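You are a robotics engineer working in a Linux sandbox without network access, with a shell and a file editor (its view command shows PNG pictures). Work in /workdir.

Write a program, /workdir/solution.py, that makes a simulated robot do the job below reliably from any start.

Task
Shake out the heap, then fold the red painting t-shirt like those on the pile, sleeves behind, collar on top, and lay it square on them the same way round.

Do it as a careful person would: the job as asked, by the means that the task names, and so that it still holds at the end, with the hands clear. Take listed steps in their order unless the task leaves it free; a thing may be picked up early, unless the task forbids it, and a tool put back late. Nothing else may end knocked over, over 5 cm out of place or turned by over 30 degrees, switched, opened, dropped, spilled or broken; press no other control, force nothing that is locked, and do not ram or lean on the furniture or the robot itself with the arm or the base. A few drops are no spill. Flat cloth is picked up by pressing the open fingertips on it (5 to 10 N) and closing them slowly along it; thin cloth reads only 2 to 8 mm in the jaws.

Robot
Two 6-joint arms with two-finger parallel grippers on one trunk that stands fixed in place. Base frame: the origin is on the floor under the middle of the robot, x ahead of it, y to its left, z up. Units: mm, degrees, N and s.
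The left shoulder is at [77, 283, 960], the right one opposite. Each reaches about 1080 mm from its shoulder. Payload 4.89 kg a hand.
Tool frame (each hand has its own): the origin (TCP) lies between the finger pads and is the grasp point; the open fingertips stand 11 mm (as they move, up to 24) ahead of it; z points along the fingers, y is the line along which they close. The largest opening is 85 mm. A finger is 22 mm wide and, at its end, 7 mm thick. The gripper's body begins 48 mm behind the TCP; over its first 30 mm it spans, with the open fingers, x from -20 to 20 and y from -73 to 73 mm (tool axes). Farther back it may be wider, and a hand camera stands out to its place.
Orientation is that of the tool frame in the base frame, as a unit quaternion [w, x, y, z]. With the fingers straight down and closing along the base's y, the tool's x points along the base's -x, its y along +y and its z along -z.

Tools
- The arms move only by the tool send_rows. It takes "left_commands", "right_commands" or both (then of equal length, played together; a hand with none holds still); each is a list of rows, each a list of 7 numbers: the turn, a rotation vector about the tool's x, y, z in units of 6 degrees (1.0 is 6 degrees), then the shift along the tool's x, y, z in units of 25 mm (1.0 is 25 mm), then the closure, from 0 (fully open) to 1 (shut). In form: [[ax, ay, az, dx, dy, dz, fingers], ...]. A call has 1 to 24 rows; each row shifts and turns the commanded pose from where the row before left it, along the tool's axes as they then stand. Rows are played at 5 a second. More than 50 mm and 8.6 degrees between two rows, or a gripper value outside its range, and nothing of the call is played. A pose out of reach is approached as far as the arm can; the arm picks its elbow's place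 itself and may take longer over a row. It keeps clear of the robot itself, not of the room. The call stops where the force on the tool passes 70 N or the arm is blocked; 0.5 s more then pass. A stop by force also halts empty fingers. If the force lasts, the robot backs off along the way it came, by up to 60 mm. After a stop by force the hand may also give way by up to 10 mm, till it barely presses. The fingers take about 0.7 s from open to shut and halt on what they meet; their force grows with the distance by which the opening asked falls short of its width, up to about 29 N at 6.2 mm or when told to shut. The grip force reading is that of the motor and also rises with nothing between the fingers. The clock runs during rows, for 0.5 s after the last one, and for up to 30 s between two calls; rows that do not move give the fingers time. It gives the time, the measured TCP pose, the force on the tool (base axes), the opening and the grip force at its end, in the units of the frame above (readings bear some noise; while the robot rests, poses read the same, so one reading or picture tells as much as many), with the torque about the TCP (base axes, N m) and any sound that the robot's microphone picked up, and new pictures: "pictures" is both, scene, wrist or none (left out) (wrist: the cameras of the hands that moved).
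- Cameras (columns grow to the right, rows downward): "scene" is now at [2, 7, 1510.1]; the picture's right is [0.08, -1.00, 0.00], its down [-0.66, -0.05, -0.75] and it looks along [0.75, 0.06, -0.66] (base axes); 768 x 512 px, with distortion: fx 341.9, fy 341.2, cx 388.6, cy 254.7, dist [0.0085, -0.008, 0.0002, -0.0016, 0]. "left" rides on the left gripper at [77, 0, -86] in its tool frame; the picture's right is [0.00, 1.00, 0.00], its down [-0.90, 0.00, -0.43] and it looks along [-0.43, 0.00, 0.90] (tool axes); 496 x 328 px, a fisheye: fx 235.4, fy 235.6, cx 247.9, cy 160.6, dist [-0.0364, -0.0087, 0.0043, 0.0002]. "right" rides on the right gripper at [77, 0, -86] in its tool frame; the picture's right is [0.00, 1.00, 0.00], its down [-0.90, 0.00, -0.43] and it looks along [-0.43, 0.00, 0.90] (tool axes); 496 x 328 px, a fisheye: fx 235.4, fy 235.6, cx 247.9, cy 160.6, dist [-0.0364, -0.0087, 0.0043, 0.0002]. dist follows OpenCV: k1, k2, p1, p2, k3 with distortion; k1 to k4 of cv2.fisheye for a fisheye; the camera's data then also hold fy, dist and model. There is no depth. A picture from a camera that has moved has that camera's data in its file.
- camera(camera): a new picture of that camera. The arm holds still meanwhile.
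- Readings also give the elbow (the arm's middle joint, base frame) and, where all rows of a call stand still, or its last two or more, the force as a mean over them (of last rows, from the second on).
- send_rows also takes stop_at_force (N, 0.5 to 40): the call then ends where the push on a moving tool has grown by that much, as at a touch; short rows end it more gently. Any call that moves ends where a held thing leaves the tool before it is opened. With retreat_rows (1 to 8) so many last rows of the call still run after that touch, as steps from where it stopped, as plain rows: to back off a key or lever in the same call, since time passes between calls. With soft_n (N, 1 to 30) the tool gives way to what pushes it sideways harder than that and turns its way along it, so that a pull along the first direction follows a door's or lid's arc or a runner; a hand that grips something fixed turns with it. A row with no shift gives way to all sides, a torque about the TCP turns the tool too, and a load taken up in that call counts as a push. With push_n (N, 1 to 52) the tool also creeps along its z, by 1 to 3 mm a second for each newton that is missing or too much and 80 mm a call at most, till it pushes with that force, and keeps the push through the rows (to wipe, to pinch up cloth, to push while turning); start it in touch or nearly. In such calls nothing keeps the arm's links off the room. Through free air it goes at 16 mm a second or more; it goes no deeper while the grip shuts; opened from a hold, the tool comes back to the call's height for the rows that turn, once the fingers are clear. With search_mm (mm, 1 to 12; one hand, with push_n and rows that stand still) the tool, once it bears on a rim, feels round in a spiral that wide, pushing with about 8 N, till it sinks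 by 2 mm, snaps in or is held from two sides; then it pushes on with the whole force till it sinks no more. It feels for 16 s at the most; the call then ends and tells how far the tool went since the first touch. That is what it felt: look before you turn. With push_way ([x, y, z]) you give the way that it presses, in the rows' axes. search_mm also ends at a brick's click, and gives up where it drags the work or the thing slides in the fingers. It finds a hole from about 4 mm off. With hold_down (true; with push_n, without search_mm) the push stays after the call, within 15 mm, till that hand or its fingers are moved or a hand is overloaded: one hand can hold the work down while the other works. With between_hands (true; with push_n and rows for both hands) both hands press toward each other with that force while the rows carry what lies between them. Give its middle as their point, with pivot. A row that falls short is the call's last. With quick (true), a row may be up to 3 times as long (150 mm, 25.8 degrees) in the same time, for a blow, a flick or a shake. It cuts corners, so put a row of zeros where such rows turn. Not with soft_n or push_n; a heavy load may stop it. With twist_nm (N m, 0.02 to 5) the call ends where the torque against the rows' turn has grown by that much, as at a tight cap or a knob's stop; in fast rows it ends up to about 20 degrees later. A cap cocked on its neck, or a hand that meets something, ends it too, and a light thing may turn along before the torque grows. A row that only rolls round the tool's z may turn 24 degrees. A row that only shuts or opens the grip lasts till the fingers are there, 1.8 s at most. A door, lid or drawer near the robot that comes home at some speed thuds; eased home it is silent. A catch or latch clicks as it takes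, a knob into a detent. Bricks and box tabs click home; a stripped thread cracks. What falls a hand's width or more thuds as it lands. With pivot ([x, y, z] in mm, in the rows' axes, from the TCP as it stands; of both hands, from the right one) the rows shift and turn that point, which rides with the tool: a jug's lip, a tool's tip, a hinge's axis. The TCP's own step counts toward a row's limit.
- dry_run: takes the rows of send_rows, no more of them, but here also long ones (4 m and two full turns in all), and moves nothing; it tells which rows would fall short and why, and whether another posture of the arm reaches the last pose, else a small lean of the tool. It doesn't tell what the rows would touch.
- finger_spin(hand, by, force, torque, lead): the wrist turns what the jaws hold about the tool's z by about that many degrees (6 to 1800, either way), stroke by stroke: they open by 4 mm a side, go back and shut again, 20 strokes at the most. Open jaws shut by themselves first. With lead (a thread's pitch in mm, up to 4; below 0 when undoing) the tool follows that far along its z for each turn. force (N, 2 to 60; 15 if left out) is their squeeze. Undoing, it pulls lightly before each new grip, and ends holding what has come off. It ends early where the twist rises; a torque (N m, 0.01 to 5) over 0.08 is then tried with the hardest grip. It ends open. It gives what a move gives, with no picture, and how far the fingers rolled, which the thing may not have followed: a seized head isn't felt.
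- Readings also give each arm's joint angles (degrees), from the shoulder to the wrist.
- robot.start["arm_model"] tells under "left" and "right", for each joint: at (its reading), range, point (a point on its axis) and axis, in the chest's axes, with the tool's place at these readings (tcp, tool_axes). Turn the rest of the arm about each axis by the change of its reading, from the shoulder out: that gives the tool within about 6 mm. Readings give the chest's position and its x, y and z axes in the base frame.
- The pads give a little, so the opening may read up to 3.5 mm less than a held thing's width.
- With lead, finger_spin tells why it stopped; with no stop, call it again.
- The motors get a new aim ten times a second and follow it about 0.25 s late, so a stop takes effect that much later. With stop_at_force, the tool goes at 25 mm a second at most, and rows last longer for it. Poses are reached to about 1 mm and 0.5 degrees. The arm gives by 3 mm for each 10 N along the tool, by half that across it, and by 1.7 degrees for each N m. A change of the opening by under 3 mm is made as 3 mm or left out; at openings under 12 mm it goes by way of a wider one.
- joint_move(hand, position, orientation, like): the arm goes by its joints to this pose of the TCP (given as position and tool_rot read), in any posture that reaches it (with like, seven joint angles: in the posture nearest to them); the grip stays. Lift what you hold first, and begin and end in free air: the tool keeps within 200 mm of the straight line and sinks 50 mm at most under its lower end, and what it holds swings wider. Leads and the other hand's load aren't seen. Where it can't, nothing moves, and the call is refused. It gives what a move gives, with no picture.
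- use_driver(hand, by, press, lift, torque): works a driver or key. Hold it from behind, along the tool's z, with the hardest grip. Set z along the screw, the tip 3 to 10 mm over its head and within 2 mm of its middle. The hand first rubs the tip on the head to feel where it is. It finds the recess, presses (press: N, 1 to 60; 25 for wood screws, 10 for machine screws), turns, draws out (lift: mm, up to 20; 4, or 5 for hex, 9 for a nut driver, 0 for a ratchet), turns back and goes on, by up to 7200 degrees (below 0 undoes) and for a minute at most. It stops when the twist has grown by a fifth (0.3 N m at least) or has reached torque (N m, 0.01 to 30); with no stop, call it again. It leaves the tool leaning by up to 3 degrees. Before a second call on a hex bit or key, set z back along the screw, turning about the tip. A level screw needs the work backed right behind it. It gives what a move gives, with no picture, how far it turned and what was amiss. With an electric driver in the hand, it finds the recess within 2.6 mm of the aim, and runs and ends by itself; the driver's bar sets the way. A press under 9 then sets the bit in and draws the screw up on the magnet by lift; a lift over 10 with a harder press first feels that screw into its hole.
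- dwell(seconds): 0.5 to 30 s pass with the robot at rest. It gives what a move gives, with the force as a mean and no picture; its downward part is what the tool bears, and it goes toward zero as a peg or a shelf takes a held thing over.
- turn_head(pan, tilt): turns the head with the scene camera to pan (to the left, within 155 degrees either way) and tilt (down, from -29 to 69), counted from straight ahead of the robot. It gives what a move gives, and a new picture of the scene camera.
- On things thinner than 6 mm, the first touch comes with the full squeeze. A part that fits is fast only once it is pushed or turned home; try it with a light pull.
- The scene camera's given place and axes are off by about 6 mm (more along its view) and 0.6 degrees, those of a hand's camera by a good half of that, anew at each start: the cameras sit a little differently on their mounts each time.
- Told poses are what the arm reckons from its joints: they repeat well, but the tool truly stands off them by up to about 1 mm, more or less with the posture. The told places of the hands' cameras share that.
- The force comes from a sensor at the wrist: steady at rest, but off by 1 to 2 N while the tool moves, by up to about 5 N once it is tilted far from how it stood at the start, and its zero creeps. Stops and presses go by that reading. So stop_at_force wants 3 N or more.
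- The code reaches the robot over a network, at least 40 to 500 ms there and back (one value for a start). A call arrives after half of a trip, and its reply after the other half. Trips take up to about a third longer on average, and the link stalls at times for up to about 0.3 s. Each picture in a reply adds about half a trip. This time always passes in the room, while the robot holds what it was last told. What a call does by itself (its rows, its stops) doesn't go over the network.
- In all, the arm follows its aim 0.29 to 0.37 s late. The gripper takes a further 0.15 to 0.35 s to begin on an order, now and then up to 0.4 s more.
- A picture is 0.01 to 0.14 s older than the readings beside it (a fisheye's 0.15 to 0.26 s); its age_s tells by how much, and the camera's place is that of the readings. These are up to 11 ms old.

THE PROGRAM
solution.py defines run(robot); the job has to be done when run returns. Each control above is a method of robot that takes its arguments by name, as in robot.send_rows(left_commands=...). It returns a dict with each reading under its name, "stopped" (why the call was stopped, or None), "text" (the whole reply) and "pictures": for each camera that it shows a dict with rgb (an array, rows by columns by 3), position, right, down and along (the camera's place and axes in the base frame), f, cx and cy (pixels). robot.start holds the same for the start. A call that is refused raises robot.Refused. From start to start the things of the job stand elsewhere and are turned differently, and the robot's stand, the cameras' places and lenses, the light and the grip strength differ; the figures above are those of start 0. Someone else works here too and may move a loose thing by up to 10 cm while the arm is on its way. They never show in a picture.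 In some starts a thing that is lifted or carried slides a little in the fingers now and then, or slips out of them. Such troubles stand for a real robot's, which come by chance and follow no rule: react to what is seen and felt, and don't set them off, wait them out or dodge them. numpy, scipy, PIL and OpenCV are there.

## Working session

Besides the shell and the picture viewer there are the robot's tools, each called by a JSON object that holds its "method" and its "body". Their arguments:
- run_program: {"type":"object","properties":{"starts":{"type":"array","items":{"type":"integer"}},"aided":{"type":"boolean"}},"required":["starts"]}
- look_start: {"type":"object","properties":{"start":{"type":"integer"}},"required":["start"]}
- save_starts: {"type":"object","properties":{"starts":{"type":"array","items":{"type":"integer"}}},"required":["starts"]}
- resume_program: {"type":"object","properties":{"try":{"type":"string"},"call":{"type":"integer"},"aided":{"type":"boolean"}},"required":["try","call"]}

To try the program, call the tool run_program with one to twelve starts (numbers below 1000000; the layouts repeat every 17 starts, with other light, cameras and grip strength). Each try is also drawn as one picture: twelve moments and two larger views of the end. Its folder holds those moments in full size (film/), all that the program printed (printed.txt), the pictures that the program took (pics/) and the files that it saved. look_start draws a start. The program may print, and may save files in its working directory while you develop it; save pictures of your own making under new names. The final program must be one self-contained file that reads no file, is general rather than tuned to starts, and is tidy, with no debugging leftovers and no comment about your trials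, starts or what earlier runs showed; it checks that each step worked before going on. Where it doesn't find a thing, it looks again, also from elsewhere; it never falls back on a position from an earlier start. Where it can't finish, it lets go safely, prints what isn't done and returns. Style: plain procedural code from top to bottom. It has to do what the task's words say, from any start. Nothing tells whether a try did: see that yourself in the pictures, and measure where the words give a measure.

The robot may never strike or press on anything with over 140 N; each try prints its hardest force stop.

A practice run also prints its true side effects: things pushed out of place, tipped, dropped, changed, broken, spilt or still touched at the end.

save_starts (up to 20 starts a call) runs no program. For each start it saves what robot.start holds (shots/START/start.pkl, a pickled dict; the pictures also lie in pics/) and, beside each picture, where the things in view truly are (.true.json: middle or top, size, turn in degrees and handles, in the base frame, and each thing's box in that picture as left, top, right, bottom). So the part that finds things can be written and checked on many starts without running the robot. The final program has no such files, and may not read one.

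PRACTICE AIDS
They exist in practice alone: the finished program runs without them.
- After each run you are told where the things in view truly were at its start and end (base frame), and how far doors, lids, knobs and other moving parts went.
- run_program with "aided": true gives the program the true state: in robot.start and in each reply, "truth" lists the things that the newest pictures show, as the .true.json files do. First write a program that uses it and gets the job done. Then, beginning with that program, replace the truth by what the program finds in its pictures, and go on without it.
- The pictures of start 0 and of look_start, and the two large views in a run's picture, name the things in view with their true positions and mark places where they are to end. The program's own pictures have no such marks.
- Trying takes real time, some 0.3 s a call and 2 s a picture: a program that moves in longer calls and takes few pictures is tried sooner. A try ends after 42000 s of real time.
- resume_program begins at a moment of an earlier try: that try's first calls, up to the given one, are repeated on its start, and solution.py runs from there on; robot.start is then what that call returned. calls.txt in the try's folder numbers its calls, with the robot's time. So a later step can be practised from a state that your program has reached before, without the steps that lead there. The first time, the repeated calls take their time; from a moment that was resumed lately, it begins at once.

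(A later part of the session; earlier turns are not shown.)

```bash
cd /workdir/dev; ls -la; cat a_base.py
```

```text
total 172
drwxr-xr-x 2 agent agent  4096 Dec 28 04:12 .
drwxr-xr-x 8 agent agent  4096 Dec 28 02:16 ..
-rw-r--r-- 1 agent agent 11640 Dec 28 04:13 a_base.py
-rw-r--r-- 1 agent agent 11714 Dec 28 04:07 b_see.py
-rw-r--r-- 1 agent agent 21331 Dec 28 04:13 c_steps.py
-rw-r--r-- 1 agent agent   995 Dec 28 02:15 cam.py
-rw-r--r-- 1 agent agent  2783 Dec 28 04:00 chain.py
-rw-r--r-- 1 agent agent  1100 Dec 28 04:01 chain2.py
-rw-r--r-- 1 agent agent   658 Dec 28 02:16 e1.py
-rw-r--r-- 1 agent agent  2115 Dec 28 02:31 e2.py
-rw-r--r-- 1 agent agent   342 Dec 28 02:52 e2b.py
-rw-r--r-- 1 agent agent  6414 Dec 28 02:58 e3.py
-rw-r--r-- 1 agent agent  8249 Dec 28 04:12 fake.py
-rw-r--r-- 1 agent agent   869 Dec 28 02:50 kin.py
-rw-r--r-- 1 agent agent  1486 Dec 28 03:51 kv.py
-rw-r--r-- 1 agent agent  2399 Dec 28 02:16 lib0.py
-rw-r--r-- 1 agent agent  6669 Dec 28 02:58 lib1.py
-rwxr-xr-x 1 agent agent   111 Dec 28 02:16 mk.sh
-rw-r--r-- 1 agent agent  1028 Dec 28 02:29 mont.py
-rw-r--r-- 1 agent agent   663 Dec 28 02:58 t_e3.py
-rw-r--r-- 1 agent agent   849 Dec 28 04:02 t_h.py
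-rw-r--r-- 1 agent agent   449 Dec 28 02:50 t_kin.py
-rw-r--r-- 1 agent agent  1156 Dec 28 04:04 t_p.py
-rw-r--r-- 1 agent agent  1659 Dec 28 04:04 t_p2.py
-rw-r--r-- 1 agent agent  1473 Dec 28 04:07 t_see.py
-rw-r--r-- 1 agent agent   865 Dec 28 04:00 t_shelf.py
-rw-r--r-- 1 agent agent   385 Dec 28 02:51 t_tab.py
-rw-r--r-- 1 agent agent   405 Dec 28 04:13 v.py
-rw-r--r-- 1 agent agent  2253 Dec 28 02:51 vis.py
-rw-r--r-- 1 agent agent  3412 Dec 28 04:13 z_dev.py
"""Shake out the red t-shirt, fold it like those on the pile and lay it on them.

Plans are made in the table's frame: the origin is the near right corner of its
top, x runs to the wall, y to the left and z up. Millimetres and degrees.
"""
import cv2
import numpy as np
from scipy.spatial.transform import Rotation, Slerp

HANDS = ('left', 'right')
SIDE = {'left': 1, 'right': -1}
UP = np.array([0.0, 0.0, 1.0])
USUAL_TABLE_HEIGHT = 740.0      # first guess; the top is then felt with a finger
SHELF = (455.0, -15.0, 612.0)   # the arms keep out of the room beyond, left of and above this
CELL = 2.0                      # size of a cell in views from above
GRID_X = np.arange(-130.0, 800.0, CELL)
GRID_Y = np.arange(-160.0, 1300.0, CELL)

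S = {}                          # the robot, its newest readings, the table's frame


class Trouble(Exception):
    """A step did not work."""


# ---------------------------------------------------------------- geometry

def way(angle):
    return np.array([np.cos(np.radians(angle)), np.sin(np.radians(angle)), 0.0])


def heading(vector):
    return float(np.degrees(np.arctan2(vector[1], vector[0])))


def wrap(angle):
    return (angle + 180.0) % 360.0 - 180.0


def length(vector):
    return float(np.linalg.norm(vector))


def unit(vector):
    return vector / (length(vector) + 1e-9)


def at(point, z):
    return np.array([point[0], point[1], z], float)


def down(yaw):
    """Fingers straight down, closing along yaw + 90, the camera facing along yaw."""
    return Rotation.from_euler('yz', [180.0, yaw], degrees=True)


def lean(toward, angle):
    """The turn that swings downward fingers toward a heading."""
    return Rotation.from_rotvec(way(toward - 90.0) * np.radians(angle))


def spin(angle):
    return Rotation.from_euler('z', angle, degrees=True)


def set_frame(angle, origin, depth):
    S.update(turn=spin(-angle), origin=np.array(origin, float), wall=depth)
    S['base'] = {hand: in_frame([60.0, 420.0 * SIDE[hand], 960.0]) for hand in HANDS}


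def in_frame(point):
    return S['turn'].apply(np.asarray(point, float) - S['origin'])


# ---------------------------------------------------------------- the arms

def pose(hand):
    w, x, y, z = S['now'][hand + '_tool_rot']
    return in_frame(S['now'][hand + '_position']), S['turn'] * Rotation.from_quat([x, y, z, w])


def split(rot):
    """An orientation as a lean from upright and a yaw."""
    fingers = rot.apply([0, 0, 1])
    tilt = lean(heading(fingers), np.degrees(np.arccos(np.clip(-fingers[2], -1.0, 1.0))))
    return tilt, heading((tilt.inv() * rot).apply([0, 1, 0])) - 90.0


def yaw_of(hand):
    return split(pose(hand)[1])[1]


def easy_yaw(hand, point):
    """The yaw at which the wrist is in the middle of its range."""
    return bearing(hand, point) + SIDE[hand] * np.degrees(np.arcsin(134.0 / max(distance(hand, point), 200.0)))


def bearing(hand, point):
    return heading(point - S['base'][hand])


def distance(hand, point):
    return length((point - S['base'][hand])[:2])


def finger_length(gap):
    """How far the fingertips stand ahead of the TCP at this opening."""
    return 11.0 + 0.935 * (np.sqrt(57.15 ** 2 - (gap / 2 - 4.9) ** 2) - 43.0)


def arm_balls(hand, point, rot):
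    """Balls (x, y, z, radius) that hold the arm in this pose; None if it is out of reach."""
    base, axes = S['base'][hand], rot.as_matrix()
    wrist = point - 242.0 * axes[:, 2] - base
    out = np.hypot(wrist[0], wrist[1])
    if out < 150.0:
        return None
    ahead = way(heading(wrist) + SIDE[hand] * np.degrees(np.arcsin(134.0 / out)))
    across = np.array([-ahead[1], ahead[0], 0.0])
    knuckle = wrist - 100.0 * unit(np.cross(axes[:, 2], across))
    r, z = knuckle @ ahead, knuckle[2]
    bend = (r * r + z * z - 425.0 ** 2 - 392.0 ** 2) / (2 * 425.0 * 392.0)
    if bend > np.cos(np.radians(20.0)):
        return None
    rise = np.arctan2(r, z) - np.arctan2(392.0 * np.sqrt(max(1 - bend ** 2, 0.0)), 425.0 + 392.0 * bend)
    elbow = 425.0 * (ahead * np.sin(rise) + UP * np.cos(rise))
    end = ahead * r + UP * z
    tool = point - base
    balls = [(elbow, 70), (elbow - SIDE[hand] * 138.0 * across, 75), (elbow * 0.67 + end * 0.33, 50),
             (elbow * 0.33 + end * 0.67, 50), (end, 65), (knuckle, 65), (wrist, 68),
             (tool - 165.0 * axes[:, 2], 45), (tool - 90.0 * axes[:, 2], 55), (tool + axes @ [77, 0, -100], 35)]
    return np.array([[*(base + centre), radius] for centre, radius in balls])


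def lean_to_reach(hand, point, rot):
    for angle in range(0, 75, 3):
        if arm_balls(hand, point, lean(bearing(hand, point), angle) * rot) is not None:
            return angle
    raise Trouble('a place is out of reach of the %s arm' % hand)


def clear_of_shelf(hand, point, rot):
    """The nearest place to this one at which the arm stays off the shelf and the wall."""
    for _ in range(40):
        balls = arm_balls(hand, point, rot)
        if balls is None:
            break
        inside = balls[:, :3] - SHELF
        room = np.linalg.norm(np.minimum(inside, 0.0), axis=1) - balls[:, 3]
        worst = np.argmin(room)
        if np.max(balls[:, 0] + balls[:, 3]) > S['wall'] - 10.0:
            point = point - [8.0, 0.0, 0.0]
        elif room[worst] < 8.0:
            point = point - ([8.0, 0.0, 0.0] if inside[worst, 0] < inside[worst, 2] else [0.0, 0.0, 8.0])
        else:
            break
    return point


def handy_yaw(hand, point, closing):
    """Of the yaws that close along this heading, the one that suits the wrist best."""
    middle = easy_yaw(hand, point)
    now = middle + wrap(yaw_of(hand) - middle)
    yaws = [middle + wrap(closing + side - middle) for side in (90.0, -90.0)]
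    return min(yaws, key=lambda yaw: abs(yaw - now) + 0.3 * abs(yaw - middle) + 999 * (abs(yaw - middle) > 135))


def call(control, **arguments):
    try:
        reply = getattr(S['robot'], control)(**arguments)
    except S['robot'].Refused as refusal:
        raise Trouble('the robot refused a move: %s' % refusal)
    S['now'].update(reply)
    dev_reply(control, arguments, reply)  #dev
    return reply


def between(hand, first, second, count):
    """Evenly spaced poses after the first up to the second; the wrist turns within its range."""
    (tilt, yaw), (last_tilt, last_yaw) = split(first[1]), split(second[1])
    easy, last_easy = easy_yaw(hand, first[0]), easy_yaw(hand, second[0])
    turn = wrap(last_yaw - last_easy) - wrap(yaw - easy) + wrap(last_easy - easy)
    tilts = Slerp([0, 1], Rotation.concatenate([tilt, last_tilt]))
    return [(first[0] + (second[0] - first[0]) * t, tilts(t) * down(yaw + turn * t), second[2])
            for t in np.arange(1, count + 1) / count]


def rows_needed(hand, first, second, step, turn):
    third = between(hand, first, second, 3)[0][1]
    return int(np.ceil(max(length(second[0] - first[0]) / step,
                           3 * np.degrees((first[1].inv() * third).magnitude()) / turn, 1e-3)))


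def commanded(hand):
    """The pose that the next rows start from; a pinch leaves it a little deeper than measured."""
    point, rot = pose(hand)
    return point + rot.apply([0, 0, S['pressed'][hand]]), rot, S['closure'][hand]


def move(*legs, **options):
    """Play legs like dict(left=(point, rot, closure), right=..., step=mm a row, rows=at least).

    What a leg leaves out stays as it is. A tool leans outward where its arm would fall short.
    """
    hands = [hand for hand in HANDS if any(hand in leg for leg in legs)]
    paths = {hand: [commanded(hand)] for hand in hands}
    for leg in legs:
        goals = {}
        for hand in hands:
            given = tuple(leg.get(hand, ())) + (None,) * 3
            goals[hand] = tuple(old if new is None else new for old, new in zip(paths[hand][-1], given))
        step = leg.get('step', 45.0)
        turn = leg.get('turn', np.clip(step / 5.0, 8.0, 24.0))
        count = max([leg.get('rows', 1)] + [rows_needed(hand, paths[hand][-1], goals[hand], step, turn) for hand in hands])
        for hand in hands:
            paths[hand] += between(hand, paths[hand][-1], goals[hand], count)
    for hand, path in paths.items():
        need = np.array([lean_to_reach(hand, point, rot) for point, rot, _ in path[1:]])
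        index = np.arange(len(need))
        need = np.max(need - 6 * abs(index[:, None] - index), axis=1)
        for i, (point, rot, closure) in enumerate(path[1:]):
            rot = lean(bearing(hand, point), need[i]) * rot
            path[i + 1] = (clear_of_shelf(hand, point, rot), rot, closure)
            dev_guard(hand, point, path[i + 1][0], need[i])  #dev
    return play(paths, **options)


def play(paths, pictures='none', **options):
    """Send the paths; the last 24 rows go in one call, so that a swing keeps its timing."""
    steps = {hand: path[:1] for hand, path in paths.items()}
    for i in range(1, len(next(iter(paths.values())))):
        count = max(rows_needed(hand, path[i - 1], path[i], 149.0, 25.3) for hand, path in paths.items())
        for hand, path in paths.items():
            steps[hand] += between(hand, path[i - 1], path[i], count)
    total = len(next(iter(steps.values())))
    first = 1
    for last in sorted(range(total, 1, -24)):
        rows = {}
        for hand in steps:
            poses = [commanded(hand)] + steps[hand][first:last]
            rows[hand + '_commands'] = [
                [*map(float, np.degrees((old[1].inv() * new[1]).as_rotvec()) / 6.0),
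                 *map(float, old[1].inv().apply(new[0] - old[0]) / 25.0), float(new[2])]
                for old, new in zip(poses, poses[1:])]
            S['pressed'][hand], S['closure'][hand] = 0.0, poses[-1][2]
        if any(length(row[:3]) > 1.42 or length(row[3:6]) > 1.99 for each in rows.values() for row in each):
            options['quick'] = True
        reply = call('send_rows', pictures=pictures if last == total else 'none', **rows, **options)
        if 'stop_at_force' in options:
            return reply
        if reply['stopped']:
            raise Trouble('a move was stopped: %s' % reply['stopped'])
        if any(length(pose(hand)[0] - steps[hand][last - 1][0]) > 20.0 for hand in steps):
            raise Trouble('an arm fell short')
        first = last
    return reply


def closure_for(gap):
    return 1.0 - gap / 85.0


def parked():
    """A place for the right hand beside the table, out of the left arm's way."""
    base = S['base']['right']
    y = min(base[1], -230.0)
    point = np.array([base[0] + np.sqrt(max(420.0 ** 2 - (y - base[1]) ** 2, 0.0)), y, 270.0])
    return point, down(bearing('right', point) + 30.0), 0.0


def looking(hand, point, height, tilt=12.0):
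    """The pose in which the hand's camera is over this point, as far as the arm reaches upright."""
    rot = lean(90.0 * SIDE[hand], tilt) * down(-90.0 * SIDE[hand])
    place = at(point, height) - rot.apply([77, 0, -86])
    outward = way(bearing(hand, place))
    place += outward * max(330.0 - distance(hand, place), 0.0)
    while arm_balls(hand, place, rot) is None and distance(hand, place) > 500.0:
        place -= outward * 10.0
    return place, rot, 0.0


def feel_height(point, guess):
    """The height of what lies at this point, felt with the shut left hand."""
    rot = down(-90.0)
    move(dict(left=(at(point, guess + 150.0), rot, 1.0), step=110), dict(left=(at(point, guess + 50.0),), step=40))
    reply = move(dict(left=(at(point, guess - 5.0),), step=5), stop_at_force=4.0)
    reply['stopped'] = True  #dev
    if not reply['stopped']:
        raise Trouble('felt nothing under the hand')
    return pose('left')[0][2] - finger_length(0.0)
```

```bash
cd /workdir/dev; cat b_see.py
```

```text
# ---------------------------------------------------------------- seeing

def tints(rgb):
    """Redness, yellowness and brightness, as logarithms so that shade changes them little."""
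    logs = np.log(cv2.GaussianBlur(rgb.astype(np.float32), (0, 0), 0.7) + 6.0)
    return logs[..., 0] - logs[..., 1], logs[..., 1] - logs[..., 2], logs[..., 1]


def is_red(rgb):
    red, yellow, _ = tints(rgb)
    return (red > 0.5) & (red - yellow > 0.3) & (rgb[..., 0] > 25)


def disc(radius):
    size = 2 * int(round(radius / CELL)) + 1
    return cv2.getStructuringElement(cv2.MORPH_ELLIPSE, (size, size))


def morph(mask, operation, radius):
    return cv2.morphologyEx(mask.astype(np.uint8), operation, disc(radius)) > 0


def largest(mask):
    """The largest patch of the mask, with its holes filled."""
    outlines = cv2.findContours(mask.astype(np.uint8), cv2.RETR_EXTERNAL, cv2.CHAIN_APPROX_NONE)[0]
    patch = np.zeros(mask.shape, np.uint8)
    if outlines:
        cv2.drawContours(patch, [max(outlines, key=cv2.contourArea)], -1, 1, -1)
    return patch > 0


def points(mask):
    return np.stack([GRID_X[rows], GRID_Y[columns], np.zeros(len(rows))], axis=1)


def from_above(picture, level):
    """The picture redrawn on the table's grid, true for things at this height; black where unseen."""
    axes = S['turn'].apply(np.array([picture['right'], picture['down'], picture['along']], float))
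    camera = in_frame(picture['position'])
    dx, dy = (GRID_X - camera[0]).astype(np.float32)[:, None], (GRID_Y - camera[1]).astype(np.float32)
    x, y, z = [dx * float(axis[0]) + dy * float(axis[1]) + float((level - camera[2]) * axis[2]) for axis in axes]
    k = [float(value) for value in picture['dist']]
    if picture['model'] == 'fisheye':
        r = np.hypot(x, y) + 1e-6
        t = np.arctan2(r, z)
        t2 = t * t
        scale = t * (1 + t2 * (k[0] + t2 * (k[1] + t2 * (k[2] + t2 * k[3])))) / r
        u, v, seen = x * scale, y * scale, t < 1.05
    else:
        a, b = x / np.maximum(z, 1.0), y / np.maximum(z, 1.0)
        r2 = np.minimum(a * a + b * b, 3.0)
        scale = 1 + r2 * (k[0] + r2 * (k[1] + r2 * k[4]))
        u = a * scale + 2 * k[2] * a * b + k[3] * (r2 + 2 * a * a)
        v = b * scale + k[2] * (r2 + 2 * b * b) + 2 * k[3] * a * b
        seen = r2 < 3.0
    columns = np.where(seen, picture['f'] * u + picture['cx'], -9).astype(np.float32)
    rows = np.where(seen, picture['fy'] * v + picture['cy'], -9).astype(np.float32)
    return cv2.remap(picture['rgb'], columns, rows, cv2.INTER_LINEAR)


def find_cloth(pictures, level=4.0):
    """The cells that the red shirt covers in any of these pictures."""
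    red = np.any([is_red(from_above(picture, level)) for picture in pictures], axis=0)
    cloth = largest(morph(red, cv2.MORPH_CLOSE, 4.0))
    dev_cloth(pictures, level, cloth)  #dev
    if cloth.sum() * CELL ** 2 < 3000.0:
        raise Trouble('the red shirt is not in view')
    return cloth


def find_table(picture):
    """The heading, near right corner and depth of the table under the red heap, or None."""
    heap = largest(is_red(picture['rgb'])).astype(np.uint8)
    if heap.sum() < 300:
        return None
    red, yellow, light = tints(cv2.GaussianBlur(picture['rgb'], (0, 0), 1.2))
    ring = cv2.dilate(heap, np.ones((61, 61), np.uint8)) > cv2.dilate(heap, np.ones((21, 21), np.uint8))
    ring &= yellow >= np.median(yellow[ring])
    red, yellow, shade = [each - np.median(each[ring]) for each in (red, yellow, light)]
    top = (abs(red) < 0.07) & (yellow > -0.11) & (yellow < 0.15) & (shade > -0.6)
    top &= np.hypot(*np.gradient(cv2.GaussianBlur(light, (0, 0), 1.0))) < 0.016
    top = largest(cv2.morphologyEx(top.astype(np.uint8), cv2.MORPH_OPEN, np.ones((5, 5), np.uint8)))
    top = cv2.dilate(top.astype(np.uint8), np.ones((7, 7), np.uint8))
    if top.sum() < 8000:
        return None
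    pixels = cv2.findContours(top, cv2.RETR_EXTERNAL, cv2.CHAIN_APPROX_NONE)[0][0].astype(float)
    lens = np.array([[picture['f'], 0, picture['cx']], [0, picture['fy'], picture['cy']], [0, 0, 1]])
    flat = cv2.undistortPoints(pixels, lens, np.asarray(picture['dist'], float))[:, 0]
    rays = flat[:, :1] * picture['right'] + flat[:, 1:] * picture['down'] + picture['along']
    rim = picture['position'] + rays * (USUAL_TABLE_HEIGHT - picture['position'][2]) / rays[:, 2:]
    fits = []
    for angle in np.arange(-70.0, 30.0, 0.25):
        x, y = rim @ way(angle), rim @ way(angle + 90.0)
        edges = [(x, np.percentile(x, 1)), (x, np.percentile(x, 99)), (y, np.percentile(y, 1))]
        fits.append((sum(np.sum(abs(values - edge) < 8.0) for values, edge in edges), angle, edges))
    _, angle, edges = max(fits, key=lambda fit: fit[0])
    near, far, right = [np.median(values[abs(values - edge) < 12.0]) for values, edge in edges]
    return angle, at(way(angle) * near + way(angle + 90.0) * right, USUAL_TABLE_HEIGHT), far - near


def rectangle(cells):
    """The middle, heading, length and width of the rectangle that fits these cells best."""
    fits = []
    for angle in np.arange(-45.0, 45.0, 1.0):
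        spans = [np.percentile(cells[::5] @ way(angle + turn), [3, 97]) for turn in (0.0, 90.0)]
        fits.append((np.ptp(spans[0]) * np.ptp(spans[1]), angle))
    angle = min(fits)[1]
    x, y = [np.percentile(cells @ way(angle + turn), [0.4, 99.6]) for turn in (0.0, 90.0)]
    return way(angle) * x.mean() + way(angle + 90.0) * y.mean(), angle, np.ptp(x) + CELL, np.ptp(y) + CELL


def find_pile(picture, level):
    """The top shirt of the pile: middle, heading of the collar, length and width; or None."""
    view = from_above(picture, level)
    red, yellow, light = tints(view)
    on_table = np.zeros(red.shape, bool)
    on_table[np.ix_(GRID_X > 0, GRID_Y > 0)] = True
    on_table &= morph(view.max(axis=2) > 20, cv2.MORPH_ERODE, 4.0)
    if on_table.sum() < 9000:
        return None
    foreign = np.hypot(red - np.median(red[on_table]), yellow - np.median(yellow[on_table])) > 0.3
    dyed = on_table & foreign & (np.hypot(red, yellow) > 0.22) & ~is_red(view)
    pile = largest(morph(dyed, cv2.MORPH_OPEN, 10.0))
    if pile.sum() * CELL ** 2 < 20000.0:
        return None
    tint = np.median(red[pile]), np.median(yellow[pile])
    alike = on_table & (np.hypot(red - tint[0], yellow - tint[1]) < 0.25)
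    top = largest(morph(morph(alike, cv2.MORPH_CLOSE, 6.0), cv2.MORPH_OPEN, 6.0))
    middle, angle, along, across = rectangle(points(top))
    inner = morph(top, cv2.MORPH_ERODE, 12.0) & morph(alike, cv2.MORPH_ERODE, 6.0)
    seams = cv2.morphologyEx(cv2.GaussianBlur(light, (0, 0), 1.5), cv2.MORPH_BLACKHAT, disc(16.0))[inner]
    cells = points(inner) - middle
    ends = []
    for turn in (0.0, 90.0, 180.0, 270.0):
        size = (along, across) if turn % 180.0 == 0 else (across, along)
        neck = (cells @ way(angle + turn) > size[0] / 2 - 85.0) & (abs(cells @ way(angle + turn + 90.0)) < 70.0)
        ends.append((np.mean(seams[neck]) if neck.any() else 0.0, wrap(angle + turn), size))
    _, angle, size = max(ends)
    dev_log('pile', middle.round(), angle, np.round(size), [round(float(e[0]), 3) for e in ends], round(top.sum() * CELL ** 2 / size[0] / size[1], 2))  #dev
    return dict(middle=middle, angle=angle, length=size[0], width=size[1], tint=tint)


def corner(cloth, angle):
    """The cloth's farthest point toward this heading, and the heading in which that part points."""
    cells = points(cloth)
    reach = cells @ way(angle)
    tip = cells[reach > reach.max() - 4.0].mean(axis=0)
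    near = cells[np.linalg.norm(cells - tip, axis=1) < 60.0]
    return tip, heading(tip - near.mean(axis=0))


def loose_end(cloth):
    """The end of the largest part that sticks out of a heap, and its heading."""
    cells = points(cloth)
    body = morph(cloth, cv2.MORPH_OPEN, 50.0)
    lobe = largest(morph(cloth & ~body, cv2.MORPH_OPEN, 8.0))
    if not body.any() or lobe.sum() * CELL ** 2 < 500.0:
        middle = cells.mean(axis=0)
        return corner(cloth, heading(cells[np.argmax(np.linalg.norm(cells - middle, axis=1))] - middle))
    part = points(lobe)
    middle = part.mean(axis=0)
    angle = heading(middle - cells[np.linalg.norm(cells - middle, axis=1) < 110.0].mean(axis=0))
    return middle + way(angle) * np.percentile((part - middle) @ way(angle), 98), angle


def hem_corners(cloth, angle):
    """The left and right corner of a straight, square end toward this heading; or None."""
    left, right = corner(cloth, angle + 45.0)[0], corner(cloth, angle - 45.0)[0]
    width, outward = length(left - right), heading(left - right) - 90.0
    cells = points(cloth) - (left + right) / 2
    cells = cells[cells @ way(outward) > -170.0]
    inside = np.sum((cells @ way(outward) < 5.0) & (abs(cells @ way(outward + 90.0)) < width / 2 + 5.0))
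    match = inside / (len(cells) + width * 170.0 / CELL ** 2 - inside + 1.0)
    dev_log('hem', left.round(), right.round(), round(width), round(match, 2))  #dev
    return (left, right) if width > 260.0 and match > 0.8 else None


def paint_spots(pictures, cloth):
    """How many light spots of paint show on the cloth; they are on the shirt's front."""
    inner = morph(cloth, cv2.MORPH_ERODE, 14.0)
    counts = []
    for picture in pictures:
        view = from_above(picture, 4.0)
        red, light = is_red(view), tints(view)[2]
        if np.sum(inner & red) > 500:
            spots = inner & largest(red) & ~red & (light > np.median(light[inner & red]) + 0.35)
            sizes = cv2.connectedComponentsWithStats(spots.astype(np.uint8))[2][1:, 4] * CELL ** 2
            counts.append(int(np.sum((sizes > 12.0) & (sizes < 900.0))))
    return max(counts, default=0)


def measure(cloth, angle):
    """A lengthwise cloth that points about this way: the middle of its near end, its heading and
    length, and its left and right edge in slices of 10 mm (distance along, left, right)."""
    cells = points(cloth)
    origin = cells.mean(axis=0)
    for last in (False, False, True):
        along, across = (cells - origin) @ way(angle), (cells - origin) @ way(angle + 90.0)
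        middle = along[abs(across) < 80.0]
        near, far = np.percentile(middle, 0.5) - CELL, np.percentile(middle, 99.5) + CELL
        slices = np.array([(x - near, np.max(edge), np.min(edge)) for x in np.arange(near + 15.0, far - 10.0, 10.0)
                           for edge in [across[abs(along - x) < 5.0]] if len(edge)])
        origin = origin + way(angle) * near
        if last:
            return origin, angle, far - near, slices
        x, y = slices[:, 0], slices[:, 1:].mean(axis=1)
        i, j = np.triu_indices(len(x), len(x) // 3)
        slope = np.median((y[j] - y[i]) / (x[j] - x[i]))
        origin = origin + way(angle + 90.0) * np.median(y - slope * x)
        angle += np.degrees(np.arctan(slope))


def cloth_shift(picture, cloth, point, level):
    """By how much the outline round this point has to be shifted to match a closer picture."""
    row, column = np.searchsorted(GRID_X, point[0]), np.searchsorted(GRID_Y, point[1])
    close = largest(is_red(from_above(picture, level)))
    wide = np.pad(close, 40)[row + 12:row + 69, column + 12:column + 69].astype(np.float32)
    patch = np.pad(cloth, 40)[row + 20:row + 61, column + 20:column + 61].astype(np.float32)
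    steps = np.arange(-8, 9)
    misfit = cv2.matchTemplate(wide, patch, cv2.TM_SQDIFF) / patch.size
    i, j = np.unravel_index(np.argmin(misfit + 0.0007 * (steps[:, None] ** 2 + steps ** 2)), misfit.shape)
    dev_log('shift', steps[i] * CELL, steps[j] * CELL, round(float(misfit[i, j]), 3))  #dev
    return np.array([steps[i], steps[j], 0.0]) * CELL if misfit[i, j] < 0.2 else None
```

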